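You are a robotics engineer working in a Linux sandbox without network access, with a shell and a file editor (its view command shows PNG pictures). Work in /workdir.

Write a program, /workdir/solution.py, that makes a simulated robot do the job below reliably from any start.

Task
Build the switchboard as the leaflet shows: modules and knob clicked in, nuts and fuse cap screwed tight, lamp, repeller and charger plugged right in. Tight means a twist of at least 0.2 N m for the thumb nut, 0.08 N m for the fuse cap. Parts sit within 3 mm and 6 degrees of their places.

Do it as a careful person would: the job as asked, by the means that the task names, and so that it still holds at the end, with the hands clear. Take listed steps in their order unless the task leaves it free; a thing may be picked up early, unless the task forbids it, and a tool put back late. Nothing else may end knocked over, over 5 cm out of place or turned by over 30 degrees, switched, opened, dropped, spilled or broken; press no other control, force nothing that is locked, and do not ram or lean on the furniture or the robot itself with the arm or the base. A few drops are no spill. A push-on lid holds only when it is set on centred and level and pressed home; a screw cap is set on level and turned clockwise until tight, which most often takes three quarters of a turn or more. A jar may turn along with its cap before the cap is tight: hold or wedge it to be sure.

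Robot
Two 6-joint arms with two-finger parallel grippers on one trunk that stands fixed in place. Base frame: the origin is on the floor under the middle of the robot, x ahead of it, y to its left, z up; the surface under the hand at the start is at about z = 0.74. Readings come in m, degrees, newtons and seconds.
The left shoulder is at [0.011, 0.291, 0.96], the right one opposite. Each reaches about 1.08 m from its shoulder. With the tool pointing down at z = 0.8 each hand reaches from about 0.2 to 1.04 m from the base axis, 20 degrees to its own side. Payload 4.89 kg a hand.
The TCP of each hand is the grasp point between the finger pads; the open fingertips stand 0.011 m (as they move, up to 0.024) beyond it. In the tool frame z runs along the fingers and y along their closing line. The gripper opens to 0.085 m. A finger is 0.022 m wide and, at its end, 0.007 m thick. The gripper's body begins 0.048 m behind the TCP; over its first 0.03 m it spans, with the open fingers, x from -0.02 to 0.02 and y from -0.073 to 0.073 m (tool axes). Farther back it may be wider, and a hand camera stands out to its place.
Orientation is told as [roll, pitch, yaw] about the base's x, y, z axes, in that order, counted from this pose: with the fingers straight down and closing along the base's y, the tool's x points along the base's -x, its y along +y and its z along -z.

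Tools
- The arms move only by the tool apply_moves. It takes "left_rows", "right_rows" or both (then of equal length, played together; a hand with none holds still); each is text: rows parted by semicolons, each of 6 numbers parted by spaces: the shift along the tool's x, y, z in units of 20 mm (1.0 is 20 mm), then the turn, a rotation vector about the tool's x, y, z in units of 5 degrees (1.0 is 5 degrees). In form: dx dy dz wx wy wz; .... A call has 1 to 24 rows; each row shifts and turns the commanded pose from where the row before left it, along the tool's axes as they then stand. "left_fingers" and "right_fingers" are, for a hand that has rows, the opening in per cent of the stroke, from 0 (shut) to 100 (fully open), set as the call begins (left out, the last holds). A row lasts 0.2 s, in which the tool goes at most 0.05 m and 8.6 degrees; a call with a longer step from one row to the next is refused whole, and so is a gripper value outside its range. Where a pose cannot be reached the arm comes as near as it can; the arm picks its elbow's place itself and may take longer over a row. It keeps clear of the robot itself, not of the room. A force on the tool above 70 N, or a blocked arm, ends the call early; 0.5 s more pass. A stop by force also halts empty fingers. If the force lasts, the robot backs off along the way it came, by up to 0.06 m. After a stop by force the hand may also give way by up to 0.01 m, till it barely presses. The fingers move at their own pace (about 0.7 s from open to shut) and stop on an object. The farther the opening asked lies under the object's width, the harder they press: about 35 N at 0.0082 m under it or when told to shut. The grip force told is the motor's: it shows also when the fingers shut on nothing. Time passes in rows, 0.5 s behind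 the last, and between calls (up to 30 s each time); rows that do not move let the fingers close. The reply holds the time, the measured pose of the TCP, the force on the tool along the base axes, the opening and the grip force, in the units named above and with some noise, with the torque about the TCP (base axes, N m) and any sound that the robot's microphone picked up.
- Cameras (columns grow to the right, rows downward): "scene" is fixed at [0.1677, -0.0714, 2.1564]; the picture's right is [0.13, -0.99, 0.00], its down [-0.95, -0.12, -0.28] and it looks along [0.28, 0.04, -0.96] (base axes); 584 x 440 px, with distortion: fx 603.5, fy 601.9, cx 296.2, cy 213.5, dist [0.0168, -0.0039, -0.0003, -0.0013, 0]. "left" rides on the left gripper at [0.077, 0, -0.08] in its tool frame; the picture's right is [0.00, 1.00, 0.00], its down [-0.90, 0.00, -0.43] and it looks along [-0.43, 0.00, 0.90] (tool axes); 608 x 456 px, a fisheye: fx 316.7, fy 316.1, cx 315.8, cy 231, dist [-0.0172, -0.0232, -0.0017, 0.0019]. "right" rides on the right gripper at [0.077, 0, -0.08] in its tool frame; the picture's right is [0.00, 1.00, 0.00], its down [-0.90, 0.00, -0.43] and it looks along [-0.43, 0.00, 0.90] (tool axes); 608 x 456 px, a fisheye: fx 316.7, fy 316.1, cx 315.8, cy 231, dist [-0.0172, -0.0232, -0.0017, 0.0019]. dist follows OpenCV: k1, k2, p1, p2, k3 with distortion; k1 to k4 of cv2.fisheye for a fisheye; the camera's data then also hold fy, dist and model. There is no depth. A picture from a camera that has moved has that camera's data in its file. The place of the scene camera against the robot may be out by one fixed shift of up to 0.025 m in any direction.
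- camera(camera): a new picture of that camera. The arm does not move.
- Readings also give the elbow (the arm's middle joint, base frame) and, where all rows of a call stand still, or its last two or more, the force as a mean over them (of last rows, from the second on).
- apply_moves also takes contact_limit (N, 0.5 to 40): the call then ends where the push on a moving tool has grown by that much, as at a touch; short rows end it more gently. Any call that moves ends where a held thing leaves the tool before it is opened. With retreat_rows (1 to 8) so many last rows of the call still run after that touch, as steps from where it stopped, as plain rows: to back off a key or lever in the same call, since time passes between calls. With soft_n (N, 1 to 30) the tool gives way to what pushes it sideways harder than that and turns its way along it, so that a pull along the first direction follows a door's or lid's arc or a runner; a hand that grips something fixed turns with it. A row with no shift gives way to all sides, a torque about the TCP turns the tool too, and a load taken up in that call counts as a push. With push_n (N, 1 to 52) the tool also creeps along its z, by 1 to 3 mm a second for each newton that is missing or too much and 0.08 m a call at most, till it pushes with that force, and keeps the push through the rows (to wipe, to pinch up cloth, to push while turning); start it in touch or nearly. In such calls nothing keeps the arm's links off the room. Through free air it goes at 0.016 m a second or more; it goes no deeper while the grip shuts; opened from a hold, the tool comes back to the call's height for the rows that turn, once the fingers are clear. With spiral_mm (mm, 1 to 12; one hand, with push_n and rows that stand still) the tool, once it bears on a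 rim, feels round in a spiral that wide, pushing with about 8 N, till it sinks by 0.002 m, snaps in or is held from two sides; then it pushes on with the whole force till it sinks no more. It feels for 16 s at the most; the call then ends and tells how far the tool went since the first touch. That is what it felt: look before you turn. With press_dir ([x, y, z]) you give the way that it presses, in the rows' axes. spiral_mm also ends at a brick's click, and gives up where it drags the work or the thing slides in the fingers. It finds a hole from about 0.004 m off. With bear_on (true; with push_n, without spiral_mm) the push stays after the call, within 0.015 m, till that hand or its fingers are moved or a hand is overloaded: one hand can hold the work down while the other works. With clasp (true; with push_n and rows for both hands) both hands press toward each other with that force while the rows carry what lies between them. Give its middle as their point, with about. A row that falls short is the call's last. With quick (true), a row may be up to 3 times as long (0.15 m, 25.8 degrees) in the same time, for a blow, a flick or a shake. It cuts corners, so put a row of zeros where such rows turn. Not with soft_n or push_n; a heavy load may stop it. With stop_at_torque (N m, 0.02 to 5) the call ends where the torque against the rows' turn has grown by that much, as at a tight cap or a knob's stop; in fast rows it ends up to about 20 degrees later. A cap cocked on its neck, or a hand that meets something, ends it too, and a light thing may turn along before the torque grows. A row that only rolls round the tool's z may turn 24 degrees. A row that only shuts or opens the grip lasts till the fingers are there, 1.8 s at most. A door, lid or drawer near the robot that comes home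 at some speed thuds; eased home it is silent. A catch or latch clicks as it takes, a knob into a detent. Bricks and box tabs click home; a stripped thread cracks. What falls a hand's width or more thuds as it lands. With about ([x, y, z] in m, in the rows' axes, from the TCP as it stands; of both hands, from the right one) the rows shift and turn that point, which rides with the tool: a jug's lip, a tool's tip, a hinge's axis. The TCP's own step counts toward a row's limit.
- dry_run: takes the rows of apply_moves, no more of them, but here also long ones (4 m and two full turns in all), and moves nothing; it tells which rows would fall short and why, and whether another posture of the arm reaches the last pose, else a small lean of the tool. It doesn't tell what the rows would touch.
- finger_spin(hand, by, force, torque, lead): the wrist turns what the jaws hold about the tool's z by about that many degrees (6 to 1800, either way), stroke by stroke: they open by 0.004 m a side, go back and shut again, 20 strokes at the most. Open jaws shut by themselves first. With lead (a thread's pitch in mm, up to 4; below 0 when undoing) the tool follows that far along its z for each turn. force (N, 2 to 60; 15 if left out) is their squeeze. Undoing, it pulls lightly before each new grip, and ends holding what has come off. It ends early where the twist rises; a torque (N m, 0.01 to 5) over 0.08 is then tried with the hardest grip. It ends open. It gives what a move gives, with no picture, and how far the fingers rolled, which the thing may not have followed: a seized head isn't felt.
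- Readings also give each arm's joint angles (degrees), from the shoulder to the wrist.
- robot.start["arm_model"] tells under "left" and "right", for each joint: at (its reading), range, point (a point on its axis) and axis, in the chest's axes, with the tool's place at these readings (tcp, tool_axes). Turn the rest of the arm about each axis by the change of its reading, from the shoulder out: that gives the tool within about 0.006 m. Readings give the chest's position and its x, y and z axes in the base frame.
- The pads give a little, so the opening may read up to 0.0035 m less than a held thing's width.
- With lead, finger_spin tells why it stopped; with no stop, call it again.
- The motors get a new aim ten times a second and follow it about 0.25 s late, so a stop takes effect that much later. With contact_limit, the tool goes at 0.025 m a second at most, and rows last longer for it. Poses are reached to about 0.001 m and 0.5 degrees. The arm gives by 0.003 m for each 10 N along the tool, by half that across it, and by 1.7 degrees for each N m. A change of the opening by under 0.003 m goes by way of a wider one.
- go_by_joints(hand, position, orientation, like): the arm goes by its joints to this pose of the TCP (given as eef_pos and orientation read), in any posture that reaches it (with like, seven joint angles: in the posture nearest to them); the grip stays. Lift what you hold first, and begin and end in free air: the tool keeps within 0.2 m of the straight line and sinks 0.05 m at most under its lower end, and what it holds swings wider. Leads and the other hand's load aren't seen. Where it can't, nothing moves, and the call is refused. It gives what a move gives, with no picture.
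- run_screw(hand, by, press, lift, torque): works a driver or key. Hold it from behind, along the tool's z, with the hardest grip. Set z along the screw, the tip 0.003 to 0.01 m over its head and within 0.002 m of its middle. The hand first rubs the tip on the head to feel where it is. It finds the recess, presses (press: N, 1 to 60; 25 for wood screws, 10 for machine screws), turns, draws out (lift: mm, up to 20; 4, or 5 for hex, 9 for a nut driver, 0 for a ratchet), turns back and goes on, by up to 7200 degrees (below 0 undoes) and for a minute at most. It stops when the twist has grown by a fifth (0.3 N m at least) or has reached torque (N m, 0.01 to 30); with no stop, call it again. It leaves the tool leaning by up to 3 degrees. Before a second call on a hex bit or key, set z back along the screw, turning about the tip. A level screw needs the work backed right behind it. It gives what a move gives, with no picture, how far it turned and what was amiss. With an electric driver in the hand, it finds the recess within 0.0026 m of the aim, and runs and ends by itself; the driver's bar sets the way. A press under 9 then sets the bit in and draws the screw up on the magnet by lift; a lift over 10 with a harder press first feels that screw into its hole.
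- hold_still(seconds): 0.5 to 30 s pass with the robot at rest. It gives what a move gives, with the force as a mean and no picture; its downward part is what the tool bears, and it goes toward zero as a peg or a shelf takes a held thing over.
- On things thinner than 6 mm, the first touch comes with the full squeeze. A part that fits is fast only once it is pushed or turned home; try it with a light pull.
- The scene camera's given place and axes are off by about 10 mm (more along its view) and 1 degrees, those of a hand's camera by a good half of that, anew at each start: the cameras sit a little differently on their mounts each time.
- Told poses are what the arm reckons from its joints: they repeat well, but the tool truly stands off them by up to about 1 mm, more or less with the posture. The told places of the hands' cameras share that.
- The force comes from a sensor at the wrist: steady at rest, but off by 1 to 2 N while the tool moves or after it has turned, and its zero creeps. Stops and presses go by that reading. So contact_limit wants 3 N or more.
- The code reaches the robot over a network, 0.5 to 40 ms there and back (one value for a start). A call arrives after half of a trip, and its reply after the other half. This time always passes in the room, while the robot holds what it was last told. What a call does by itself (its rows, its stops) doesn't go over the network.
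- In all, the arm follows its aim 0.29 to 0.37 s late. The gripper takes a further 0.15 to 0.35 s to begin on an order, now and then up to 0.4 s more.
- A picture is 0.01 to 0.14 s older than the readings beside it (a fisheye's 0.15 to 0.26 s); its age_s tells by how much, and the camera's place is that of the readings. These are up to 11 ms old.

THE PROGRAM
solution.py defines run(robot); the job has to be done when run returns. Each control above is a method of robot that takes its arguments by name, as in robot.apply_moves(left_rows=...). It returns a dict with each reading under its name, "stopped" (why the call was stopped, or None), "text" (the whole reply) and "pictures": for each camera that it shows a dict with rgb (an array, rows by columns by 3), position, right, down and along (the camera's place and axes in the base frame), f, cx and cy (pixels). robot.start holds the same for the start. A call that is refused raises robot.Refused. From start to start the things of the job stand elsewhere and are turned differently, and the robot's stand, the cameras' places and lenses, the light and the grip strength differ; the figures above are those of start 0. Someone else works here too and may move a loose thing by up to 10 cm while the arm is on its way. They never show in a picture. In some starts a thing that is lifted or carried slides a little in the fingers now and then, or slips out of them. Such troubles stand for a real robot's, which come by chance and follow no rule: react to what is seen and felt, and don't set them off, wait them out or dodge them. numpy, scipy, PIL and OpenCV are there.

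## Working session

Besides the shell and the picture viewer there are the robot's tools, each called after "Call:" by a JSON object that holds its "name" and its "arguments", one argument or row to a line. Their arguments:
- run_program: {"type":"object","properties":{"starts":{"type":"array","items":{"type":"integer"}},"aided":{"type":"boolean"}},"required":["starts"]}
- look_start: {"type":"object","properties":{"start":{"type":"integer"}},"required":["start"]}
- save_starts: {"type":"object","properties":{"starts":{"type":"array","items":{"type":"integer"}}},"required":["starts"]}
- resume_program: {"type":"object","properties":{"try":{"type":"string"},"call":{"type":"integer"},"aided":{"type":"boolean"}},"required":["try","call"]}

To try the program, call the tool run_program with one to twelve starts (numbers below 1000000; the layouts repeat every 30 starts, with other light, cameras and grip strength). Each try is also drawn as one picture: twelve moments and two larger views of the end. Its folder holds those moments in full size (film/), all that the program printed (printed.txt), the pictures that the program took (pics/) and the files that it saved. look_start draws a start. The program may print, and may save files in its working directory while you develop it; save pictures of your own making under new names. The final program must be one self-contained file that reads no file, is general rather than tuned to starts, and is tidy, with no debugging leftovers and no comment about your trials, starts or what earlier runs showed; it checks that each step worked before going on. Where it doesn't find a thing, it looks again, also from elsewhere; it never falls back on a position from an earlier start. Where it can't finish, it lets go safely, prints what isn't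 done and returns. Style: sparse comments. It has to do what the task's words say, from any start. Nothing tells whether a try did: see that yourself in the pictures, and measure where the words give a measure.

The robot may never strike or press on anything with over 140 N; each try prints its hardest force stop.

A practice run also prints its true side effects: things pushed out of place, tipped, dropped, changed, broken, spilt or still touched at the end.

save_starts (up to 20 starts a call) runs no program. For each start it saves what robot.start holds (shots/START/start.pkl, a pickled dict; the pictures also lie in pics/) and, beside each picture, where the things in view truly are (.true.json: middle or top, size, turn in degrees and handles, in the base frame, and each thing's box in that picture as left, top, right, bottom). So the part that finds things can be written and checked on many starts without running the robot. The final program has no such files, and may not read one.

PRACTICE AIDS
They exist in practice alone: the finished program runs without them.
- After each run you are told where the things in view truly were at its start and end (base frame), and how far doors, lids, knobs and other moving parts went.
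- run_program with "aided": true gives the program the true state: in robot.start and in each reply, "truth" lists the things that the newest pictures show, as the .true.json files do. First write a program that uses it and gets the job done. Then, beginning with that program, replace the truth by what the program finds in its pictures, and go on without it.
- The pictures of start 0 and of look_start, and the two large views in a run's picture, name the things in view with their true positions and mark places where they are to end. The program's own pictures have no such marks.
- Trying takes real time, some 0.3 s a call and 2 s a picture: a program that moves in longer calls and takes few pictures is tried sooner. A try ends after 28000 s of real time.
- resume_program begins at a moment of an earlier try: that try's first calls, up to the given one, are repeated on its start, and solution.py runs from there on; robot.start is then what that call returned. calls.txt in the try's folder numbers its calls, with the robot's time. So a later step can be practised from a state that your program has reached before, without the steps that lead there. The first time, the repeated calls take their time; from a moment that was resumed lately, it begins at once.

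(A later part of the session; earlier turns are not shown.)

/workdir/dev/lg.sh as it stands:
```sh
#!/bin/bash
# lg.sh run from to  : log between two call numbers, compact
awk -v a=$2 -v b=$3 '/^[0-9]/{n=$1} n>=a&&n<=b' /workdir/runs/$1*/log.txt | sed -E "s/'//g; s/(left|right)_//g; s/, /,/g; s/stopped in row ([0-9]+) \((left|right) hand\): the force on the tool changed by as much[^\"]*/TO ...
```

```bash
cd /workdir && cat src/c_vision.py src/cc_find.py
```

```text
# ---------------------------------------------------------------- pictures

# Each colour from shade to glare, against the bench: log R/G, log B/G, log brightness, spreads of the first two.
TONES = {
    BENCH: [(0, -.07, -1, .014, .03), (0, -.02, -.35, .009, .016), (0, 0, .15, .008, .012)],
    WOOD: [(.37, -.5, -1.45, .05, .08), (.31, -.38, -.6, .035, .06), (.29, -.3, -.35, .035, .06),
           (.19, -.08, -.15, .03, .04)],
    WHITE: [(.11, -.15, -.8, .045, .06), (.07, -.02, -.2, .022, .035), (.055, .045, .4, .015, .022),
            (.02, .06, .6, .03, .05)],
    CREAM: [(.125, -.21, -.9, .03, .045), (.11, -.13, -.3, .02, .03), (.08, -.04, .45, .013, .022)],
    DARK: [(.28, -.42, -1.95, .06, .09), (.1, -.15, -1.85, .07, .08), (.03, -.03, -1.45, .04, .05),
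           (.04, .01, -.9, .022, .03), (.05, .05, -.1, .013, .02)],
    GREY: [(.18, -.28, -1.4, .07, .09), (.035, 0, -.9, .022, .035), (.025, .055, -.2, .01, .016)],
    RED: [(1.15, -.6, -1.5, .16, .15), (1.2, -.17, -.65, .15, .07), (.6, 0, -.15, .09, .04), (.25, .05, .3, .05, .03)],
    GREEN: [(-.55, -.85, -1.6, .13, .12), (-.66, -.58, -.7, .08, .08), (-.25, -.2, -.1, .06, .06)],
    BLUE: [(-.4, .3, -1.6, .16, .17), (-.55, .62, -.75, .12, .09), (-.3, .5, -.45, .08, .07), (-.08, .26, 0, .05, .06)],
    SKY: [(-.31, .15, -1, .05, .07), (-.31, .29, .15, .025, .03)],
    YELLOW: [(.22, -1.25, -1, .04, .17), (.19, -1.05, 0, .022, .11), (.13, -.55, .3, .025, .12)],
    BRASS: [(.48, -1.8, -1.2, .13, .35), (.31, -1.2, -.6, .035, .25), (.28, -.95, .2, .035, .13),
            (.05, -.55, .45, .05, .15), (.02, -.12, .62, .03, .07)],
    ORANGE: [(.68, -2.3, -.4, .05, .3), (.65, -.9, -.2, .05, .2), (.55, -.8, -.9, .06, .15), (.35, -.35, .3, .07, .1)],
}


@functools.cache
def colour_table():
    """For each tint and brightness, how much (-1 to 1) it speaks for each colour."""
    u, v, light = np.meshgrid(0.06 * np.sinh((np.arange(96) - 46) / 12), 0.08 * np.sinh((np.arange(96) - 54) / 12),
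                              np.arange(32) / 10 - 2.4, indexing='ij', sparse=True)
    density = np.zeros((ANY + 1, 96, 96, 32))
    for colour, knots in TONES.items():
        line = np.concatenate([np.linspace(a, b, 12) for a, b in zip(knots, knots[1:])])
        for u0, v0, light0, du, dv in line:
            density[colour] += (np.exp(-0.5 * ((u - u0) / du) ** 2) / du * np.exp(-0.5 * ((v - v0) / dv) ** 2) / dv
                                * np.exp(-0.5 * ((light - light0) / 0.2) ** 2) / len(line))
    ground = density[BENCH] + density[WOOD]
    things = density.sum(0) - ground
    against = np.array([density[WOOD] + things, density[BENCH] + things] + [ground + 0.03 * things] * (ANY - 1))
    table = (density - against) / (density + against + 0.3)
    table[ANY] = -0.3 * table[:2].max(0)
    table[WOOD] = np.maximum(table[WOOD], -0.5 - 0.5 * table[BENCH])
    table[DARK] = np.maximum(table[DARK], np.minimum(np.clip(-2 * (light + 0.95), -1, 0.6),
                                                     0.2 - table[[RED, GREEN, BLUE, BRASS]].max(0)))
    return np.moveaxis(table, 0, -1).astype(np.float32)


def sample(image, uv):
    return cv2.remap(image, uv.astype(np.float32), None, cv2.INTER_LINEAR)


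class View:
    """A picture from a hand camera."""

    def __init__(self, picture, arm):
        self.arm, self.tool, self.opening = arm, arm.tool.copy(), round(arm.width)
        self.picture, self.rgb = picture, picture['rgb']
        self.focal = np.array([picture['f'], picture['fy']])
        self.middle = np.array([picture['cx'], picture['cy']])
        self.lens = np.r_[picture['dist'][::-1], 1]
        self.image = cv2.GaussianBlur(self.rgb.astype(np.float32), (0, 0), 0.7)
        self.place()

    def place(self):
        """Takes up the camera's mount, and marks the pixels that neither the lens's rim nor the hand hides."""
        self.pose = self.tool @ self.arm.mount
        self.eye = self.pose[:3, 3]
        free = np.zeros(self.rgb.shape[:2], np.uint8)
        cv2.circle(free, tuple(self.middle.astype(int)), int(self.focal[0]), 1, -1)
        for solid in gripper(self.opening).solids[:-3]:
            free &= ~self.cover(apply(self.tool, solid.edges[:, :3]))
        self.free = cv2.erode(free, np.ones((7, 7), np.uint8), borderValue=0).astype(np.float32)

    def project(self, points):
        q = (points - self.eye) @ self.pose[:3, :3]
        r = np.hypot(q[..., 0], q[..., 1]) + 1e-12
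        theta = np.minimum(np.arctan2(r, q[..., 2]), 1.5)
        return q[..., :2] * (theta * np.polyval(self.lens, theta * theta) / r)[..., None] * self.focal + self.middle

    def cover(self, points):
        """The pixels that the hull of some points covers."""
        area = np.zeros(self.rgb.shape[:2], np.uint8)
        points = points[(points - self.eye) @ self.pose[:3, 2] > 0]
        if len(points):
            cv2.fillConvexPoly(area, cv2.convexHull(self.project(points).round().astype(np.int32)), 1)
        return area

    def rays(self, uv):
        q = (uv - self.middle) / self.focal
        r = theta = norm(q) + 1e-12
        for _ in range(5):
            theta = r / np.polyval(self.lens, theta * theta)
        return np.concatenate([q * (np.sin(theta) / r)[..., None], np.cos(theta)[..., None]], -1) @ self.pose[:3, :3].T

    def votes(self, rgb):
        """How much pixels speak for each colour."""
        level = rgb / self.arm.white.astype(np.float32) + 0.03
        u = np.arcsinh(np.log(level[..., 0] / level[..., 1]) / 0.06) * 12 + 46.5
        v = np.arcsinh(np.log(level[..., 2] / level[..., 1]) / 0.08) * 12 + 54.5
        light = np.log(level.mean(-1)) * 10 + 24.5
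        votes = colour_table()[u.clip(0, 95).astype(int), v.clip(0, 95).astype(int), light.clip(0, 31).astype(int)]
        for colour in (WHITE, CREAM, BRASS):
            votes[(rgb[..., 0] > 245) & (rgb[..., 1] > 190), colour] = 0.8
        return votes

    def agreement(self, profile, colours):
        """How well the colours on the two sides of each step suit those of the shape."""
        votes = self.votes(profile)
        rows = np.arange(len(colours))
        result = 1.0
        for side, own, other in ((votes[:, :-10], *colours.T), (votes[:, 10:], *colours.T[::-1])):
            known = ((own != NOTHING) & (own != ANY))[:, None]
            outside = ((own == NOTHING) & (other != ANY))[:, None]
            result = result * (1 + 0.8 * known * np.minimum(side[rows, :, own], 0)
                               - 0.4 * outside * np.maximum(side[rows, :, other], 0))
        return result


def first_depth(things, eye, rays):
    """How far each ray from eye goes before it meets one of the things."""
    depth = np.full(len(rays), np.inf)
    for thing in things:
        shape, T, to = thing.shape, thing.pose, thing.centre - eye
        near = np.flatnonzero(to @ to - (rays @ to) ** 2 < shape.radius ** 2)
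        if len(near):
            depth[near] = np.minimum(depth[near], shape.cast(apply(inverse(T), eye), rays[near] @ T[:3, :3])[0])
    return depth


class Edges:
    """The steps in colour that a view shows across the outline of a shape."""

    def __init__(self, view, shape, T, reach, others):
        index, across, colours = shape.outline(apply(inverse(T), view.eye))
        points = apply(T, shape.edges[index, :3])
        uv = view.project(points)
        seen = first_depth(others, view.eye, unit(points - view.eye)) > norm(points - view.eye) - 1.5 * MM
        if len(index):
            seen &= sample(view.free, uv[None])[0] > 0.9
        self.count = seen.sum()
        if not self.count:
            return
        index, across, colours, self.points, self.uv = index[seen], across[seen], colours[seen], points[seen], uv[seen]
        slope = np.stack([view.project(self.points + 1e-5 * e) - self.uv for e in np.eye(3)], -1) / 1e-5
        along = np.einsum('nij,nj->ni', slope, shape.edges[index, 3:6] @ T[:3, :3].T)
        self.length = norm(along) * shape.edges[index, 13]
        along = unit(along)
        normal = along[:, ::-1] * (-1, 1)
        normal *= np.sign(np.einsum('ni,nij,nj->n', normal, slope, across @ T[:3, :3].T))[:, None]
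        self.slope = np.einsum('ni,nij->nj', normal, slope)
        self.index, self.normal = index, normal

        steps = np.arange(-reach - 2.5, reach + 2.6, 0.5)
        line = self.uv[:, None] + steps[:, None] * normal[:, None]
        profile = sum(sample(view.image, line + k * along[:, None]) for k in (-1.2, 0, 1.2)) / 3
        change = norm(profile[:, 5:-3] - profile[:, 3:-5])
        before, here, after = change[:, :-2], change[:, 1:-1], change[:, 2:]
        floor = 2.0 + 0.025 * profile[:, 5:-5].mean(-1)
        strength = (here >= before) * (here > after) * here ** 2 / (here ** 2 + floor ** 2) * (here > 0.6 * floor)
        strength *= sample(view.free, line[:, 5:-5]) * view.agreement(profile, colours)
        offset = steps[5:-5] + 0.25 * (before - after) / np.minimum(before - 2 * here + after, -1e-6)
        best = np.argsort(-strength, 1)[:, :5]
        self.strength = np.take_along_axis(strength, best, 1)
        self.offset = np.take_along_axis(offset, best, 1) * (self.strength > 0)


def fit(shape, start, views, spread, reaches=(8, 4, 3), others=(), axes=None, mount=False):
    """Draws a shape's outline onto the edges in the views.

    spread tells how far the start may be off (mm and degrees, along axes). With mount, the camera's
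    turn about the TCP is fitted too. Gives the pose and the share of the outline that lies on edges.
    """
    T = start.copy()
    frame = np.kron(np.eye(2), np.eye(3) if axes is None else axes[:3, :3])
    scale = np.r_[np.array(spread[:3]) * MM, np.radians(spread[3:])]
    rest = [0.01 if mount else 1e-8] * 3 + [0.4 * MM if len(views) > 1 else 1e-8] * (3 * len(views))
    prior = np.diag(1 / np.r_[scale, rest] ** 2)
    prior[:6, :6] = frame @ prior[:6, :6] @ frame.T
    total, support = np.zeros(len(prior)), 0.0
    for reach in reaches:
        centre = apply(T, shape.centre)
        found, rows = [], []
        for i, view in enumerate(views):
            sway = slice(9 + 3 * i, 12 + 3 * i)
            e = Edges(view, shape, shift(*total[sway]) @ T, reach, others)
            if e.count:
                J = np.zeros((e.count, len(prior)))
                J[:, :3] = J[:, sway] = e.slope
                J[:, 3:6] = np.cross(e.points - centre, e.slope)
                J[:, 6:9] = -np.cross(e.points - view.tool[:3, 3], e.slope) @ view.tool[:3, :3]
                found.append(e)
                rows.append(J)
        if sum(e.count for e in found) < 8:
            return T, 0.0
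        J = np.concatenate(rows)
        offset, strength, length = (np.concatenate([getattr(e, name) for e in found])
                                    for name in ('offset', 'strength', 'length'))
        x = np.zeros(len(prior))
        for blur in np.geomspace(reach / 2, max(0.6, reach / 8), 10):
            pull = strength * np.exp(-0.5 * ((offset - (J @ x)[:, None]) / blur) ** 2)
            hold = pull.sum(1) + 1e-9
            weight = hold / (hold + 0.25) * length / (2 * blur ** 2)
            x = np.linalg.solve(J.T @ (J * weight[:, None]) + prior,
                                J.T @ (weight * (pull * offset).sum(1) / hold) - prior @ total)
        total += x
        T = shift(*x[:3]) @ about(centre, pose(rotation(x[3:6]))) @ T
        close = strength * np.exp(-0.5 * (offset - (J @ x)[:, None]) ** 2)
        support = length @ close.max(1) / length.sum()
        if mount:
            views[0].arm.mount = pose(rotation(x[6:9])) @ views[0].arm.mount
            for view in views:
                view.place()
    return T, support


def find_fingers(views):
    """Shifts the camera's mount till the open fingers stand where the mean of the views shows them."""
    arm = views[0].arm
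    mean = copy.copy(views[0])
    mean.image = np.mean([view.image for view in views], 0)
    mean.free = np.ones_like(mean.free)
    solids = gripper(STROKE).solids
    pads = Shape([Solid(s.corners / MM, ANY, crease=80) for s in solids[:2]])
    index, across, colours = gripper(STROKE).outline(arm.mount[:3, 3])
    rim = (colours.min(1) == NOTHING) & (gripper(STROKE).owner[index] < 2)
    points = gripper(STROKE).edges[index[rim], :3]
    outward = across[rim] * np.where(colours[rim, 1:] == NOTHING, 1.2, -1.2) * MM
    shifts = np.array(list(itertools.product(np.arange(-24, 25, 1.5) * MM, repeat=3)))[::2]
    light = np.minimum(mean.image.mean(-1), 0.7 * np.median(mean.image))
    inside, outside = (sample(light, mean.project(apply(mean.tool, points + s * outward + shifts[:, None])))
                       for s in SIDES)
    T = mean.tool @ shift(*shifts[(outside - inside).sum(1).argmax()])
    T, _ = fit(pads, T, [mean], (3, 3, 3, 1e-3, 1e-3, 1e-3), (6, 4, 3, 3), [Thing(Kind('hand', DARK, solids[2:]), T)])
    arm.mount = inverse(T) @ mean.tool @ arm.mount
    for view in views:
        view.place()


def bench_colour(views):
    """The commonest dull colour at the height of the bench."""
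    spots = np.stack(np.meshgrid(np.arange(0.3, 0.9, 0.005), np.arange(-0.5, 0.4, 0.005), BENCH_Z), -1)[:, :, 0]
    pixels = []
    for view in views:
        uv = view.project(spots)
        pixels.append(sample(cv2.blur(view.image, (5, 5)), uv)[sample(view.free, uv) > 0.9] + 1)
    pixels = np.concatenate(pixels)
    tint = np.log(pixels[:, ::2] / pixels[:, 1:2])
    bins = np.arange(-0.35, 0.2, 0.01)
    counts = ndimage.gaussian_filter(np.histogram2d(*tint.T, (bins, bins))[0], 1)
    peak = bins[list(np.unravel_index(counts.argmax(), counts.shape))] + 0.005
    alike = norm(tint - peak) < 0.03
    return np.insert(np.exp(tint[alike].mean(0)), 1, 1) * np.median(pixels[alike, 1])


# ---------------------------------------------------------------- finding things

def plane(xs, ys, z):
    return np.stack(np.broadcast_arrays(np.asarray(xs)[:, None], ys, z), -1)


def beyond_tray(things, points):
    """How far points lie outside the tray's outline; below 0 inside it."""
    return min(((np.abs(apply(inverse(t.pose), points)) - t.shape.solids[0].high)[..., :2].max(-1)
                for t in things if t.kind is TRAY), default=np.ones(np.shape(points)[:-1]))


def on_ground(things, points, floor=0.0):
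    """Points set down on the bench or the tray, or on a floor so high above the bench."""
    points = np.array(points)
    points[..., 2] = BENCH_Z + np.maximum(floor, TRAY_THICK * MM * (beyond_tray(things, points) < 0))
    return points


def best_views(views, point, count):
    """The views that show a point from near by and from high enough."""
    ring = point + 0.015 * np.array([EX, -EX, EY, -EY])
    merits = [(sample(v.free, v.project(ring)[None]).mean() - 0.4) * (unit(v.eye - point)[2] - 0.4) ** 0.5
              / norm(v.eye - point) if unit(v.eye - point)[2] > 0.5 else 0 for v in views]
    return [views[i] for i in np.argsort(merits)[::-1][:count] if merits[i] > 0]


def unexplained(view, things):
    """The pixels of a view that none of the things accounts for."""
    taken = np.zeros(view.free.shape, np.uint8)
    for thing in things:
        for solid in thing.shape.solids * (thing.kind is not TRAY):
            rows, columns = np.nonzero(view.cover(apply(thing.pose, solid.edges[:, :3])))
            if thing.kind is LEAFLET:
                same = np.isfinite(first_depth([thing], view.eye, view.rays(np.c_[columns, rows])))
            else:
                same = view.votes(view.image[rows, columns])[:, solid.colour] > -0.5
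            taken[rows[same], columns[same]] = 1
    return view.free * (1 - cv2.dilate(taken, np.ones((3, 3), np.uint8)))


def likely_spots(kinds, views, masks, xs, ys, floor, count):
    """Where the views show most of these kinds' colours."""
    kind = min(kinds, key=lambda k: k.shape.radius)
    colours = list({c for k in kinds for c in k.skin_colours} - {WOOD, WHITE, DARK, ANY} | {kind.colour})
    size = kind.shape.radius * (0.45 if kind.large else 0.25) / (xs[1] - xs[0])
    spots = plane(xs, ys, BENCH_Z + floor + 0.004 + min(0.03, 0.8 * kind.shape.corners[:, 2].max()))
    total, weight = 0.0, 0.02
    for view in views:
        uv = view.project(spots)
        share = unit(view.eye - spots)[..., 2] ** 6
        total += share * sample(masks[view], uv) * view.votes(sample(view.image, uv))[..., colours].max(-1).clip(0)
        weight += share * sample(view.free, uv)
    level = ndimage.gaussian_filter(total / weight, size)
    peaks = (level == ndimage.maximum_filter(level, int(3 * size) + 2)) & (level > (0.06 if kind.large else 0.15))
    return spots[peaks][np.argsort(-level[peaks])[:count]]


def match(kind, poses, views, masks, spot, span):
    """Slides each pose of a kind about a spot on the ground. Gives its best sum of votes (mm2) and place."""
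    steps = int(span / kind.cell)
    points = np.einsum('oij,pj->opi', poses[:, :3, :3], kind.skin, optimize=True) + poses[:, None, :3, 3]
    origin = spot - EZ * points[0, :, 2].min()
    middle = origin[2]
    points = (points + origin).astype(np.float32)
    colours = np.unique(kind.skin_colours)
    scores = 0.0
    for view in views:
        eye = view.eye.astype(np.float32)
        scale = np.float32(middle - eye[2]) / np.minimum(points[..., 2] - eye[2], 0.55 * (middle - eye[2]))
        cells = np.rint((eye[:2] - spot[:2] + (points[..., :2] - eye[:2]) * scale[..., None]) / kind.cell).astype(int)
        half = min(np.abs(cells).max(), 40)
        size = 2 * half + 1
        cells = cells.clip(-half, half) + half
        nearest = np.zeros(len(poses) * size * size, int)
        np.maximum.at(nearest, ((np.arange(len(poses))[:, None] * size + cells[..., 0]) * size + cells[..., 1]).ravel(),
                      ((scale * 1e5).astype(int) * 16 + kind.skin_colours).ravel())
        stencils = (nearest.reshape(len(poses), 1, -1) % 16 == colours[:, None]).astype(np.float32)
        line = np.arange(-half - steps, half + steps + 1) * kind.cell
        uv = view.project(plane(spot[0] + line, spot[1] + line, middle))
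        votes = view.votes(sample(view.image, uv))[..., colours] * sample(masks[view], uv)[..., None]
        windows = np.lib.stride_tricks.sliding_window_view(votes, (size, size), (0, 1))
        scores += stencils.reshape(len(poses), -1) @ windows.reshape((2 * steps + 1) ** 2, -1).T
    places = (np.array(np.divmod(scores.argmax(1), 2 * steps + 1)).T - steps) * kind.cell
    return [(score * (kind.cell / MM) ** 2 / len(views), shift(*place) @ shift(*origin) @ T)
            for score, place, T in zip(scores.max(1), places, poses)]


def judge(thing, views, others):
    """The sum (mm2 a view) and the mean of the votes for a thing's colours where it should show."""
    if thing.kind is FUSE:
        axis = apply(thing.pose, np.outer(np.arange(2, 25, 2), EZ) * MM)[None]
        speck, free = np.concatenate([[sample(m, v.project(axis))[0] for m in specks(v, others)] for v in views], 1)
        return speck @ free, speck @ free / (free.sum() + 1)
    total = area = 0.0
    for view in views:
        reach = norm(thing.centre - view.eye)
        uv = view.project(apply(thing.pose, thing.kind.skin))
        low, high = uv.min(0).clip(0, view.free.shape[::-1]), uv.max(0).clip(0, view.free.shape[::-1])
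        pitch = max(1.0, np.sqrt(np.prod(high - low) / (12000 if thing.kind.large else 2500)))
        uv = plane(*(np.arange(a, b + pitch, pitch) for a, b in zip(low, high)), 0)[..., :2]
        free = sample(view.free, uv) > 0.9
        rays, votes = view.rays(uv[free]), view.votes(sample(view.image, uv)[free])
        depth, which, _ = thing.shape.cast(apply(inverse(thing.pose), view.eye), rays @ thing.pose[:3, :3])
        hit = np.flatnonzero(which >= 0)
        hit = hit[first_depth([t for t in others if t.kind is not TRAY], view.eye, rays[hit]) > depth[hit] + MM]
        colours = np.full(free.shape, NOTHING)
        colours[free] = thing.shape.colours[which]
        mixed = ndimage.maximum_filter(colours, 3) > ndimage.minimum_filter(colours, 3, mode='constant', cval=NOTHING)
        sizes = np.where(mixed[free][hit], 0.3, 1) * (pitch * reach / view.focal[0] / MM) ** 2
        total += votes[hit, colours[free][hit]] @ sizes
        area += sizes.sum()
    return total / len(views), total / (area + 20)


def refine(thing, views, others, reaches=(8, 5, 3), spread=(4, 4, 3, 6, 6, 8)):
    """Fits a thing to the views, and notes how well it does."""
    thing.pose, thing.support = fit(thing.shape, thing.pose, views, spread, reaches, others)
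    total, thing.likeness = judge(thing, views, others)
    thing.merit = total * (0.2 + thing.support)
    return thing


def plausible(thing):
    return min(thing.likeness, thing.support) > 0.35 and thing.likeness + thing.support > 1.05


def tell_from_twin(thing, views, others):
    """Turns a thing round if the edges of its few telling marks speak for that."""
    def evidence(T):
        found = [e for view in views if (e := Edges(view, thing.shape, T, 3, others)).count]
        return sum(e.length @ ((e.strength * np.exp(-0.25 * e.offset ** 2)).max(1) - 0.3) for e in found)

    if thing.kind.twin is not None:
        thing.pose = max(thing.pose, thing.pose @ thing.kind.twin, key=evidence)


def guesses(kinds, views, masks, others, spot, span, floor):
    """The things of these kinds that might be near a spot, the likeliest first."""
    large = kinds[0].large
    views = best_views(views, spot, 5 if large else 4)
    if not views:
        return []
    spot = on_ground(others, spot, floor)
    rough = []
    for kind in kinds:
        for poses in kind.rests:
            found = sorted(match(kind, poses, views, masks, spot, span), key=lambda f: -f[0])
            other = [f for f in found if abs(wrap(gap(f[1], found[0][1])[1], 180 if len(poses) < 24 else 360)) > 50]
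            rough += [(score, Thing(kind, T)) for score, T in found[:1] + other[:1]]
    rough.sort(key=lambda r: -r[0])
    style = ((20, 12, 6, 3), (10, 10, 8, 4, 4, 4)) if large else ()
    fine = [refine(thing, views, others, *style) for score, thing in rough[:7] if score > 0.7 * rough[0][0] > 0]
    return sorted(fine, key=lambda t: -t.merit)


def find(kinds, views, others, low, high, floor=0.0):
    """Looks all over the views for one thing of each listed kind."""
    def lines(pitch):
        return [np.arange(a, b, pitch) for a, b in zip(low, high)]

    wanted, found = list(kinds), []
    for colour in (CREAM, GREY, WOOD, RED, GREEN, YELLOW, BRASS, WHITE, BLUE, DARK):
        tried = []
        while group := list(dict.fromkeys(k for k in wanted if k.colour == colour)):
            masks = {view: unexplained(view, others + found) for view in views}
            count = sum(k.colour == colour for k in wanted) + 4
            pitch, span = (0.008, 0.1) if group[0].large else (0.004, 0.025)
            spots = [s for s in likely_spots(group, views, masks, *lines(pitch), floor, count)
                     if all(norm(s - t) > 0.006 for t in tried)]
            tried += spots
            things = [t for spot in spots for t in guesses(group, views, masks, others + found, spot, span, floor)]
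            before = len(found)
            for thing in sorted(filter(plausible, things), key=lambda t: -t.merit):
                if thing.kind in wanted and not any(overlap(thing, t) for t in others + found):
                    wanted.remove(thing.kind)
                    found.append(thing)
            if len(found) == before:
                break
    if FUSE in wanted:
        found += find_fuse(views, others + found, *lines(0.0015), floor)[:1]
    return found


def overlap(a, b):
    return b.kind is not TRAY and (b.shape.distance(apply(inverse(b.pose) @ a.pose, a.kind.skin)) < 0).mean() > 0.1


def specks(view, things):
    """How much each pixel is grey and unlike all round it, and which pixels no known thing covers."""
    level = np.log(view.image / view.arm.white.astype(np.float32) + 0.03)
    light, warmth = level.mean(-1), cv2.GaussianBlur(level[..., 0] - level[..., 1], (0, 0), 1)
    looks = np.array([light / 0.1, warmth / 0.02])
    radius = 0.014 * view.focal[0] / (view.eye[2] - BENCH_Z)
    ring = [np.roll(looks, (round(radius * np.cos(a)), round(radius * np.sin(a))), (1, 2)) - looks
            for a in np.arange(24) * np.pi / 12]
    contrast = np.inf
    for a, b in zip(ring, ring[1:] + ring[:1]):
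        share = np.clip((a * (a - b)).sum(0) / (((a - b) ** 2).sum(0) + 1e-6), 0, 1)
        contrast = np.minimum(contrast, ((a + share * (b - a)) ** 2).sum(0))
    grey = (np.abs(warmth - 0.08) < 0.17) & (light > -1.2)
    uv = plane(*(np.arange(0.5, size, 2) for size in light.shape), 0)[..., 1::-1]
    rays = view.rays(uv.reshape(-1, 2))
    height = view.eye[2] + rays[:, 2] * np.minimum(first_depth(things, view.eye, rays), 9)
    covered = cv2.resize((height > BENCH_Z + 10 * MM).reshape(uv.shape[:2]).astype(np.uint8), light.shape[::-1])
    return contrast / (contrast + 1) * grey, view.free * (1 - cv2.dilate(covered, np.ones((5, 5), np.uint8)))


def find_fuse(views, others, xs, ys, floor):
    """The places where the specks of all views line up as a standing or lying fuse, the likeliest first."""
    maps = [specks(view, [t for t in others if not (floor and t.seat is not None)]) for view in views]
    feet = on_ground(others, plane(xs, ys, 0), floor)

    def layer(height):
        total = weight = 0.0
        for view, (speck, free) in zip(views, maps):
            uv = view.project(feet + height * MM * EZ)
            share = sample(free, uv) * unit(view.eye - feet)[..., 2].clip(0.45, 0.8) ** 4
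            total, weight = total + share * sample(speck, uv), weight + share
        level = (total / (weight + 0.4)).astype(np.float32)
        return level - cv2.GaussianBlur(level, (0, 0), 8 * MM / (xs[1] - xs[0]))

    layers = [layer(height) for height in (3, 10, 17, 24)]
    poses, scores = [np.eye(4)], [np.mean(layers, 0)]
    for yaw in range(0, 180, 15):
        poses.append(shift(z=3 * MM) @ turn(EZ, yaw) @ turn(EY, 90) @ shift(*-FUSE.shape.centre))
        along = [ndimage.shift(layers[0], poses[-1][:2, 2] * step * MM / (xs[1] - xs[0]), order=1)
                 for step in (-19, 19, -10, -5, 0, 5, 10)]
        scores.append(np.mean(along[2:], 0) - np.mean(along[:2], 0).clip(0))
    best = np.max(scores, 0)
    peaks = np.argwhere((best == ndimage.maximum_filter(best, 15)) & (best > 0.15))
    found = []
    for i, j in sorted(peaks, key=lambda p: -best[tuple(p)])[:12]:
        fuse = Thing(FUSE, shift(*feet[i, j]) @ poses[np.argmax([s[i, j] for s in scores])])
        room = min(t.shape.distance(apply(inverse(t.pose), fuse.centre)) for t in others if t.kind is not TRAY)
        if room > 0:
            fuse.pose, fuse.support = fit(fuse.shape, fuse.pose, best_views(views, fuse.centre, 4),
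                                          (2, 2, 1, 1, 1, 5), (4, 3), others)
            fuse.merit = best[i, j] * min(fuse.support, 0.75) ** 2 * min(1, 0.5 + room / 0.04)
            found.append(fuse)
    return sorted(found, key=lambda t: -t.merit)


def seen_votes(views, points, colour):
    """The mean vote of the views for a colour at each point, and whether any of them shows it."""
    total = weight = 0.0
    for view in views:
        uv = view.project(points)
        share = sample(view.free, uv) * unit(view.eye - points)[..., 2] ** 2
        total, weight = total + share * view.votes(sample(view.image, uv))[..., colour], weight + share
    return total / (weight + 0.02), weight > 0.1


def find_leaflet(views, others):
    """Slides the leaflet's white margin over the bench."""
    foot = [(-72, y, 10) for y in np.linspace(-205, 205, 16)]
    margin = foot + [(-75 + 0.577 * z, s * 206, z + 6) for z in (15, 35, 55, 75) for s in SIDES]
    around = [(-88, y, 0) for _, y, _ in foot] + [(x, s * 222, 0) for x in (-75, -70, -65) for s in SIDES]
    spots = plane(np.arange(0.6, 1.15, 0.004), np.arange(-0.4, 0.4, 0.005), BENCH_Z).reshape(-1, 1, 3)
    score = sum(seen_votes(views, spots + np.array(points) * MM, colour)[0].sum(1)
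                for points, colour in ((margin, WHITE), (around, BENCH)))
    leaflet = Thing(LEAFLET, shift(*spots[score.argmax(), 0]))
    return refine(leaflet, views, others, (12, 6, 3), (10, 10, 0.3, 0.1, 0.1, 3))


def bench_ends(views, low, high):
    """Draws in the limits of the bench to where the views show it to end in the dark."""
    lines = [np.arange(a - 0.03, b + 0.03, 0.003) for a, b in zip(low, high)]
    dark, seen = seen_votes(views, plane(*lines, BENCH_Z), DARK)
    low, high = low.copy(), high.copy()
    for axis, line in enumerate(lines):
        beyond = line[((dark > 0) & seen).sum(1 - axis) > 0.6 * seen.sum(1 - axis) + 10]
        low[axis] = beyond[beyond < line.mean()].max(initial=low[axis])
        high[axis] = beyond[beyond > line.mean()].min(initial=high[axis])
    return low, high
```

```bash
cd /workdir && ls runs | tail -8 && dev/lg.sh 023_start6 60 135 230
```

```text
018_start11
019_start11
020_start11
021_start11
022_start11
023_start11
023_start25
023_start6
60 t129 r {fingers: 100.0,rows: 16} p[ 676.9 -215.1 857.2] o[-0.1,-4.3,-27.2] F[0.3,0.5,-0.3] w85.1 g0.0 
61 pic 22
# refine study white socket [21,22] 0.4 -0.1 -0.6 -0.2 -0.3 -0.0 s0.71 l0.89
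# study white socket 687.8 -220.9 748.9 -0.0 -0.0 90.0
# plan (cost 0.11 lean 0 w46 slack 6/3,0.0 0.0 45.7 180.0 0.0 180.0,509.4 -8.5 777.8 0.1 -0.0 38.7)
62 t135 r {fingers: 68.0,rows: 19} p[ 687.6 -221.2 829.4] o[-0.2,-0.1,90.1] F[0.3,-1.6,-2.2] w58.3 g0.0 
63 pic 23
# refine grip white socket [23] 0.6 -0.2 -0.5 0.5 -0.4 -0.1 s0.84 l0.90
# refine grip white socket [21,22,23,23] 0.3 -0.3 -0.3 -0.2 -0.3 -0.2 s0.77 l0.90
64 t136 r {soft_n: 30,rows: 1} p[ 687.5 -221.1 829.5] o[-0.2,-0.1,90.1] F[0.0,-0.1,-0.2] w58.3 g0.1 
65 t137 r {soft_n: 30,rows: 3} p[ 688. -220.4 822.9] o[-0.1,-0.1,89.6] F[-0.1,0.7,0.1] w58.3 g0.0 
66 t139 r {contact_limit: 6,rows: 2} p[ 688.4 -220.2 794.8] o[0.2,-0.1,89.8] F[0.7,-0.4,1.0] w58.3 g0.1 
67 t141 r {fingers: 0.0,rows: 3} p[ 688. -220.3 794.9] o[0.0,-0.1,89.8] F[1.5,-0.3,3.7] w46.0 g43.7 
68 t142 r {rows: 4} p[ 687.8 -220.1 824.3] o[0.1,-0.1,89.8] F[-0.2,-1.1,0.3] w46.0 g44.0 
69 t146 r {rows: 16} p[509.4 -8.2 858.3] o[0.3,0.2,38.8] F[-1.1,-0.1,1.6] w46.0 g43.7 
70 pic 24
# fit check_hold [24] -0.3 0.0 -0.0 0.0 0.1 -0.1 s0.60
# fit check_hold [24] -0.2 0.0 -0.1 0.0 0.2 -0.1 s0.60
# fit sight_box [24] -0.3 0.9 0.1 0.0 -0.0 -0.1 s0.69
# fit take_aim [24] -0.2 -0.1 -0.1 0.0 -0.0 -0.1 s0.66
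71 t147 r {soft_n: 30,rows: 1} p[509.4 -8.2 858.5] o[0.3,0.2,38.8] F[0.4,0.1,-0.1] w46.0 g43.5 
# at -0.8 1.3 34.6 0.1 0.3 0.4
72 t148 r {soft_n: 30,rows: 4} p[510.3 -8.9 849. ] o[0.3,0.2,38.3] F[-0.1,0.0,-0.7] w46.0 g44.1 
# at -0.5 0.2 25.1 0.1 0.3 -0.1
73 t151 r {contact_limit: 4,rows: 10} p[510.5 -8.8 824. ] o[0.2,0.1,38.3] F[0.2,0.2,-0.9] w46.0 g43.5 [heard: snap,"TOUCH10"]
# at -0.2 0.0 0.1 0.0 0.2 -0.1
74 t152 r {push_n: 24,rows: 5} p[510.9 -8.6 823.7] o[0.0,0.0,38.3] F[-5.1,-3.5,23.6] w46.0 g43.6 
# at 0.3 -0.2 -0.2 -0.2 0.1 -0.1
# insert True clicked 0.3 -0.2 -0.2 -0.2 0.1 -0.1
75 t153 r {soft_n: 30,rows: 1} p[511. -8.5 823.7] o[0.0,0.0,38.3] F[-5.7,-3.7,23.4] w46.0 g43.6 
76 t155 r {fingers: 60.96,rows: 3} p[511.2 -8.4 823.9] o[0.0,-0.1,38.3] F[0.5,0.2,0.1] w51.7 g0.0 
77 t157 r {rows: 8} p[510.2 -9.3 873.3] o[0.0,-0.1,38.3] F[0.1,0.3,-0.9] w51.7 g0.2 
78 pic 25
# fit sight_box [25] -0.4 0.4 -0.5 0.0 -0.0 -0.1 s0.70
# refine sits white socket [25] -0.1 -0.3 0.6 -0.2 0.1 0.0 s0.82 l0.90
# STEP 2 red socket
CHK s2 78
79 t161 r {fingers: 100.0,rows: 13} p[ 702.4 -299.7 844.6] o[0.1,-4.4,56.5] F[-0.3,-0.3,-0.5] w85.1 g0.0 
# EVENT TROUBLE the arm fell short
80 t162 r {soft_n: 30,rows: 1} p[ 702.3 -299.7 844.5] o[0.2,-4.4,56.5] F[0.4,-0.2,-0.2] w85.1 g0.1 
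81 t163 r {fingers: 100.0,rows: 3} p[ 702.3 -299.7 844.5] o[0.2,-4.4,56.5] F[0.1,-0.1,0.0] w85.1 g0.2 
82 t166 r {rows: 8} p[ 701.8 -299.7 904.8] o[0.1,-4.4,56.5] F[0.3,0.0,0.3] w85.1 g0.1 
# STEP 2 red socket
83 t167 r {fingers: 100.0,rows: 6} p[ 702.1 -299.9 857.1] o[0.2,-4.8,56.0] F[0.0,0.1,-0.4] w85.1 g0.0 
84 pic 26
85 t171 r {fingers: 100.0,rows: 16} p[ 698.3 -283.6 856.6] o[0.0,-4.5,-33.5] F[-0.9,1.5,1.4] w85.1 g0.2 
86 pic 27
# refine study red socket [26,27] 0.0 -0.6 -0.4 -0.5 -0.2 0.3 s0.77 l0.85
# study red socket 709.0 -289.7 748.6 -0.0 0.0 165.2
# plan (cost 0.01 lean 0 w46 slack 6/3,0.0 0.0 45.7 180.0 0.0 -0.0,435.8 -69.0 777.4 -0.1 -0.0 -141.4)
87 t174 r {fingers: 68.0,rows: 7} p[ 709.4 -289.5 828.7] o[0.2,0.0,-14.8] F[-0.1,1.1,1.8] w58.3 g0.1 
88 pic 28
# refine grip red socket [28] -0.2 0.4 0.4 0.2 0.8 0.0 s0.85 l0.84
# refine grip red socket [26,27,28,28] -0.2 0.2 0.3 0.1 0.8 0.0 s0.81 l0.85
89 t175 r {soft_n: 30,rows: 1} p[ 709.3 -289.5 828.7] o[0.2,0.0,-14.8] F[-0.2,-0.4,-0.1] w58.3 g0.1 
90 t176 r {soft_n: 30,rows: 3} p[ 708.7 -289.9 823.2] o[-0.3,0.2,-14.8] F[-0.6,0.4,-0.3] w58.3 g0.0 
91 t178 r {contact_limit: 6,rows: 2} p[ 708.8 -289.4 794.1] o[0.2,0.1,-14.8] F[0.1,-0.6,0.1] w58.3 g0.1 
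92 t180 r {fingers: 0.0,rows: 3} p[ 708.8 -289.3 794.4] o[0.2,0.1,-14.8] F[0.0,-0.9,0.3] w46.0 g43.6 
93 t181 r {rows: 4} p[ 708.9 -289.4 824.6] o[0.2,0.1,-14.8] F[0.5,0.6,-1.9] w46.0 g43.1 
94 t186 r {rows: 18} p[435.7 -69.7 857.3] o[0.2,0.2,38.7] F[0.4,-1.5,-1.6] w46.0 g43.6 
95 pic 29
# fit check_hold [29] 0.2 -0.1 0.2 0.0 -0.1 -0.1 s0.69
# fit check_hold [29] -0.0 -0.1 0.4 0.0 -0.2 -0.1 s0.69
# fit sight_box [29] 0.5 0.2 0.2 -0.0 0.0 -0.1 s0.72
# fit take_aim [29] -1.0 0.0 -0.1 -0.0 0.0 0.1 s0.62
96 t186 r {soft_n: 30,rows: 1} p[435.8 -69.7 857.3] o[0.2,0.2,38.7] F[-0.3,0.2,-0.4] w46.0 g44.0 
# at 0.7 0.5 33.8 -0.0 -0.1 0.2
97 t188 r {soft_n: 30,rows: 4} p[435.7 -68.1 848.5] o[0.2,0.2,38.7] F[0.0,0.1,0.1] w46.0 g43.5 
# at -0.2 -0.8 25.0 -0.0 -0.1 0.2
98 t189 r {soft_n: 30,rows: 2} p[436.2 -69.2 848.3] o[0.3,-0.3,38.2] F[-0.3,0.6,-0.5] w46.0 g43.6 
# at -0.3 0.3 24.8 -0.1 0.4 -0.3
99 t192 r {contact_limit: 4,rows: 10} p[435.7 -69.2 823.3] o[0.1,0.0,38.1] F[-0.4,0.4,0.7] w46.0 g43.4 [heard: snap,"TOUCH10"]
# at 0.3 0.1 -0.2 0.1 0.1 -0.4
100 t193 r {push_n: 24,rows: 5} p[435.7 -69.2 823.3] o[0.1,0.0,38.1] F[-5.6,-3.5,24.0] w46.0 g43.5 
# at 0.3 0.1 -0.2 0.1 0.1 -0.4
# insert True clicked 0.3 0.1 -0.2 0.1 0.1 -0.4
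101 t194 r {soft_n: 30,rows: 1} p[435.7 -69.2 823.3] o[0.1,0.0,38.1] F[-4.9,-3.5,23.3] w46.0 g43.9 
102 t196 r {fingers: 60.96,rows: 3} p[435.7 -69.2 823.3] o[0.1,0.0,38.1] F[-0.1,-0.4,-0.6] w51.7 g0.1 
103 t198 r {rows: 8} p[435.7 -69.1 874.7] o[0.1,0.0,38.1] F[0.5,-0.3,-1.0] w51.7 g0.0 
104 pic 30
# fit sight_box [30] 0.2 0.2 -0.7 -0.0 0.0 -0.0 s0.71
# refine sits red socket [30] 0.5 0.2 0.4 0.2 -0.1 -0.6 s0.87 l0.72
# STEP 3 black socket
CHK s3 104
105 t202 r {fingers: 100.0,rows: 14} p[ 681.2 -380.5 846.5] o[-0.2,-4.8,49.6] F[1.0,-0.3,-0.2] w85.1 g0.1 
# EVENT TROUBLE the arm fell short
106 t203 r {soft_n: 30,rows: 1} p[ 681.2 -380.5 846.6] o[-0.2,-4.8,49.6] F[0.2,-0.1,-0.1] w85.1 g0.2 
107 t204 r {fingers: 100.0,rows: 3} p[ 681.2 -380.5 846.6] o[-0.2,-4.8,49.6] F[0.0,0.0,-0.1] w85.1 g0.0 
108 t206 r {rows: 8} p[ 680.6 -380.6 906.5] o[-0.2,-4.8,49.6] F[0.2,0.4,-1.0] w85.1 g0.1 
# STEP 3 black socket
109 t208 r {fingers: 100.0,rows: 6} p[ 679.1 -380.3 854.7] o[0.3,-4.3,49.6] F[-0.3,-0.1,-1.4] w85.1 g0.0 
110 pic 31
111 t212 r {fingers: 100.0,rows: 16} p[ 678.9 -364.1 854.6] o[0.0,-4.5,-40.7] F[-0.7,1.5,1.1] w85.1 g0.0 
112 pic 32
# refine study black socket [31,32] 1.1 -0.4 0.6 0.0 -0.6 0.1 s0.74 l0.85
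# study black socket 688.3 -370.8 747.7 -0.0 0.0 89.9
# plan (cost 0.11 lean 0 w46 slack 6/3,0.0 0.0 45.7 180.0 0.0 -0.0,394.4 -18.0 777.0 -0.1 0.0 -141.6)
113 t216 r {fingers: 68.0,rows: 11} p[ 687.6 -370.3 828.3] o[-0.2,0.3,-90.2] F[-0.4,2.7,2.9] w58.3 g0.0 
114 pic 33
# refine grip black socket [33] -0.8 0.1 0.6 -0.2 0.8 0.0 s0.81 l0.78
# refine grip black socket [31,32,33,33] -0.4 0.0 0.4 -0.3 0.5 0.0 s0.77 l0.81
115 t217 r {soft_n: 30,rows: 1} p[ 687.6 -370.3 828.4] o[-0.2,0.3,-90.2] F[-0.2,0.0,0.2] w58.3 g0.1 
116 t218 r {soft_n: 30,rows: 3} p[ 688.5 -370.9 821.8] o[0.2,-0.1,-90.2] F[0.2,-0.4,-0.7] w58.3 g0.1 
117 t219 r {soft_n: 30,rows: 2} p[ 687.7 -370.3 822. ] o[-0.2,0.3,-89.7] F[-0.3,-0.5,0.2] w58.3 g0.0 
118 t221 r {contact_limit: 6,rows: 2} p[ 687.8 -370.5 793.3] o[0.1,0.0,-90.2] F[-0.3,-0.1,0.3] w58.3 g0.1 
119 t222 r {fingers: 0.0,rows: 3} p[ 687.8 -370.4 793.4] o[0.2,0.0,-90.2] F[-0.4,0.5,0.3] w46.0 g43.5 
120 t224 r {rows: 4} p[ 687.4 -370.7 823.2] o[0.1,0.0,-90.2] F[0.1,0.4,-1.2] w46.0 g43.7 
121 t229 r {rows: 22} p[394.1 -18.4 857.9] o[0.4,0.1,38.4] F[1.0,-1.8,-3.1] w46.0 g43.5 
122 pic 34
# fit check_hold [34] -0.1 0.0 -0.1 0.0 -0.3 -0.0 s0.67
# fit check_hold [34] -0.2 0.0 -0.2 0.0 -0.6 -0.0 s0.68
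# fit sight_box [34] 0.2 -0.2 0.7 -0.0 -0.0 0.0 s0.72
# fit take_aim [34] -0.1 0.2 0.0 -0.0 -0.0 0.1 s0.67
123 t230 r {soft_n: 30,rows: 1} p[394.2 -18.4 858. ] o[0.4,0.1,38.4] F[0.0,0.1,-0.4] w46.0 g43.5 
# at 0.0 -0.1 34.7 -0.2 0.0 -0.1
124 t231 r {soft_n: 30,rows: 4} p[394.4 -18.1 848. ] o[0.4,0.1,38.4] F[-0.6,-0.2,-1.1] w46.0 g43.7 
# at -0.3 -0.2 24.7 -0.2 0.0 -0.1
125 t234 r {contact_limit: 4,rows: 10} p[394.2 -17.9 822.6] o[0.3,0.1,38.4] F[1.1,1.8,-0.6] w46.0 g44.3 [heard: snap,"TOUCH10"]
# at -0.3 -0.4 -0.7 -0.1 0.0 -0.1
126 t235 r {push_n: 24,rows: 5} p[394.2 -17.9 822.4] o[0.2,0.1,38.4] F[-2.5,-1.0,22.3] w46.0 g44.4 
# at -0.3 -0.3 -0.9 0.0 0.0 -0.1
# insert True clicked -0.3 -0.3 -0.9 0.0 0.0 -0.1
127 t236 r {soft_n: 30,rows: 1} p[394.2 -17.9 822.4] o[0.2,0.1,38.4] F[-3.0,-1.0,22.3] w46.0 g44.1 
128 t238 r {fingers: 60.96,rows: 3} p[394.2 -17.9 822.5] o[0.3,0.1,38.4] F[0.4,0.6,0.2] w51.7 g0.2 
129 t240 r {rows: 8} p[394. -18.5 873. ] o[0.3,0.1,38.4] F[0.6,0.2,0.2] w51.7 g0.1 
130 pic 35
# fit sight_box [35] 0.4 0.0 -0.2 -0.0 0.0 -0.0 s0.68
# refine sits black socket [35] 0.5 -0.1 0.4 -0.1 -0.7 -0.1 s0.64 l0.86
# STEP 4 switch
CHK s4 130
131 t244 r {fingers: 100.0,rows: 12} p[ 599.1 -216.7 848.5] o[-0.1,-4.3,66.8] F[0.8,0.1,-0.2] w85.1 g0.1 
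# EVENT TROUBLE the arm fell short
132 t245 r {soft_n: 30,rows: 1} p[ 599.1 -216.7 848.6] o[-0.1,-4.3,66.8] F[0.2,-0.3,0.0] w85.1 g0.1 
133 t246 r {fingers: 100.0,rows: 3} p[ 599.1 -216.7 848.6] o[-0.1,-4.3,66.8] F[-0.1,0.0,0.0] w85.1 g0.0 
134 t248 r {rows: 8} p[ 599. -217. 909.] o[-0.1,-4.3,66.8] F[-0.2,-0.4,-0.1] w85.1 g0.0 
# STEP 4 switch
135 t250 r {fingers: 100.0,rows: 6} p[ 598.8 -217.6 859.3] o[0.3,-4.5,66.3] F[-0.9,-0.4,0.5] w85.1 g0.1 
```

```bash
cd /workdir && grep -hE "check_hold|# +insert|STEP" runs/023_start11/log.txt | uniq | cut -c1-100 | head -60; echo; grep -hE "check_hold|# +insert|STEP" runs/023_start25/log.txt | uniq | cut -c1-100 | head -24
```

```text
# STEP 0 grid
#  fit check_hold [19] 0.0 -0.1 -0.2 0.0 0.1 -0.2 s0.82
#  insert True  0.7 -0.5 -0.4 -0.1 -0.3 0.1
# STEP 1 white socket
#  fit check_hold [24] 0.0 -0.2 0.1 -0.0 -0.0 0.0 s0.69
#  fit check_hold [24] -0.0 -0.2 0.2 -0.0 -0.1 0.0 s0.69
#  insert True clicked 0.1 0.1 -0.4 0.1 0.0 -0.0
# STEP 2 red socket
#  fit check_hold [29] -0.4 -0.1 0.0 -0.0 -0.2 0.2 s0.71
#  fit check_hold [29] -0.4 -0.1 0.1 -0.0 -0.3 0.2 s0.71
#  insert True clicked 0.3 -0.6 -0.1 -0.0 0.0 -0.3
# STEP 3 black socket
#  fit check_hold [34] -0.1 -0.2 -0.2 -0.0 0.2 0.1 s0.69
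#  fit check_hold [34] 0.2 -0.2 -0.6 -0.0 0.6 0.1 s0.70
#  insert True clicked -0.0 -2.0 -0.1 -0.6 0.3 -0.5
# STEP 4 switch
#  fit check_hold [39] -0.3 -0.2 -0.1 0.0 0.2 -0.0 s0.53
#  fit check_hold [39] -1.7 -0.8 3.0 0.0 1.4 -0.1 s0.59
# STEP 4 switch
#  fit check_hold [43] -0.3 -0.1 -0.1 -0.0 0.1 0.1 s0.47
#  fit check_hold [43] 0.5 -0.3 1.9 -0.0 3.4 0.1 s0.58
# STEP 4 switch
#  fit check_hold [47] 0.0 -0.1 0.2 0.0 -0.4 -0.0 s0.41
#  fit check_hold [47] -2.1 -0.9 4.5 -0.0 1.9 0.0 s0.48
#  insert True clicked -0.6 1.9 -1.3 0.0 -0.6 -1.5
# STEP 5 switch
#  fit check_hold [52] -0.3 -0.2 -0.1 -0.0 0.2 -0.0 s0.53
#  fit check_hold [52] -0.8 -0.4 1.4 -0.0 1.1 -0.0 s0.55
# STEP 5 switch
#  fit check_hold [56] -0.3 -0.1 -0.1 -0.0 0.1 0.0 s0.43
#  fit check_hold [56] 0.9 -0.0 2.3 -0.0 4.3 0.1 s0.54
# STEP 5 switch
#  fit check_hold [60] 0.0 -0.1 -0.1 -0.0 0.2 0.0 s0.43
#  fit check_hold [60] 0.5 -0.2 2.1 -0.0 3.5 0.1 s0.55
# STEP 5 switch
#  fit check_hold [64] -0.1 -0.1 -0.2 -0.0 0.1 -0.0 s0.43
#  fit check_hold [64] -1.2 -0.3 1.3 -0.0 -1.7 -0.0 s0.45
# STEP 5 switch
#  fit check_hold [68] 0.0 -0.2 -0.1 0.0 0.3 -0.0 s0.50
#  fit check_hold [68] -1.3 -0.7 3.2 -0.0 1.7 0.0 s0.56
# STEP 5 switch
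#  fit check_hold [72] -0.1 -0.1 -0.1 -0.0 0.0 0.1 s0.48
#  fit check_hold [72] -2.1 -0.8 4.0 -0.0 1.1 0.1 s0.53
#  insert True clicked -0.5 -1.6 0.4 0.4 -0.8 0.0
# STEP 6 switch
#  fit check_hold [77] -0.2 -0.1 -0.0 -0.0 0.0 0.1 s0.50
#  fit check_hold [77] -2.0 -0.8 3.9 -0.0 1.2 0.1 s0.54
#  insert True clicked -1.0 0.3 -0.3 0.2 -0.0 -0.6
# STEP 7 fuse module
#  fit check_hold [82] -0.5 0.2 0.0 -0.0 0.1 0.1 s0.69
#  fit check_hold [82] -0.7 0.2 0.4 -0.0 0.4 0.1 s0.70
#  insert True clicked 0.8 -1.0 -1.6 0.0 0.3 -0.2
# STEP 8 pilot light
#  fit check_hold [87] 2.2 0.2 0.4 0.0 0.0 -0.0 s0.62
#  fit check_hold [87] 0.8 -0.0 3.1 -0.0 0.7 0.0 s0.69
#  insert False clicked 1.3 -0.4 3.1 -0.0 -0.2 0.0
# STEP 8 pilot light
#  fit check_hold [91] -0.0 -0.0 0.1 0.0 0.1 -0.1 s0.44
#  fit check_hold [91] 2.2 0.0 -0.9 -0.0 3.0 0.0 s0.46
# STEP 8 pilot light

# STEP 0 grid
#  fit check_hold [19] -0.3 0.0 -0.3 0.0 -0.1 -0.0 s0.81
#  insert True  -0.7 -0.3 0.1 -0.4 0.1 0.1
```

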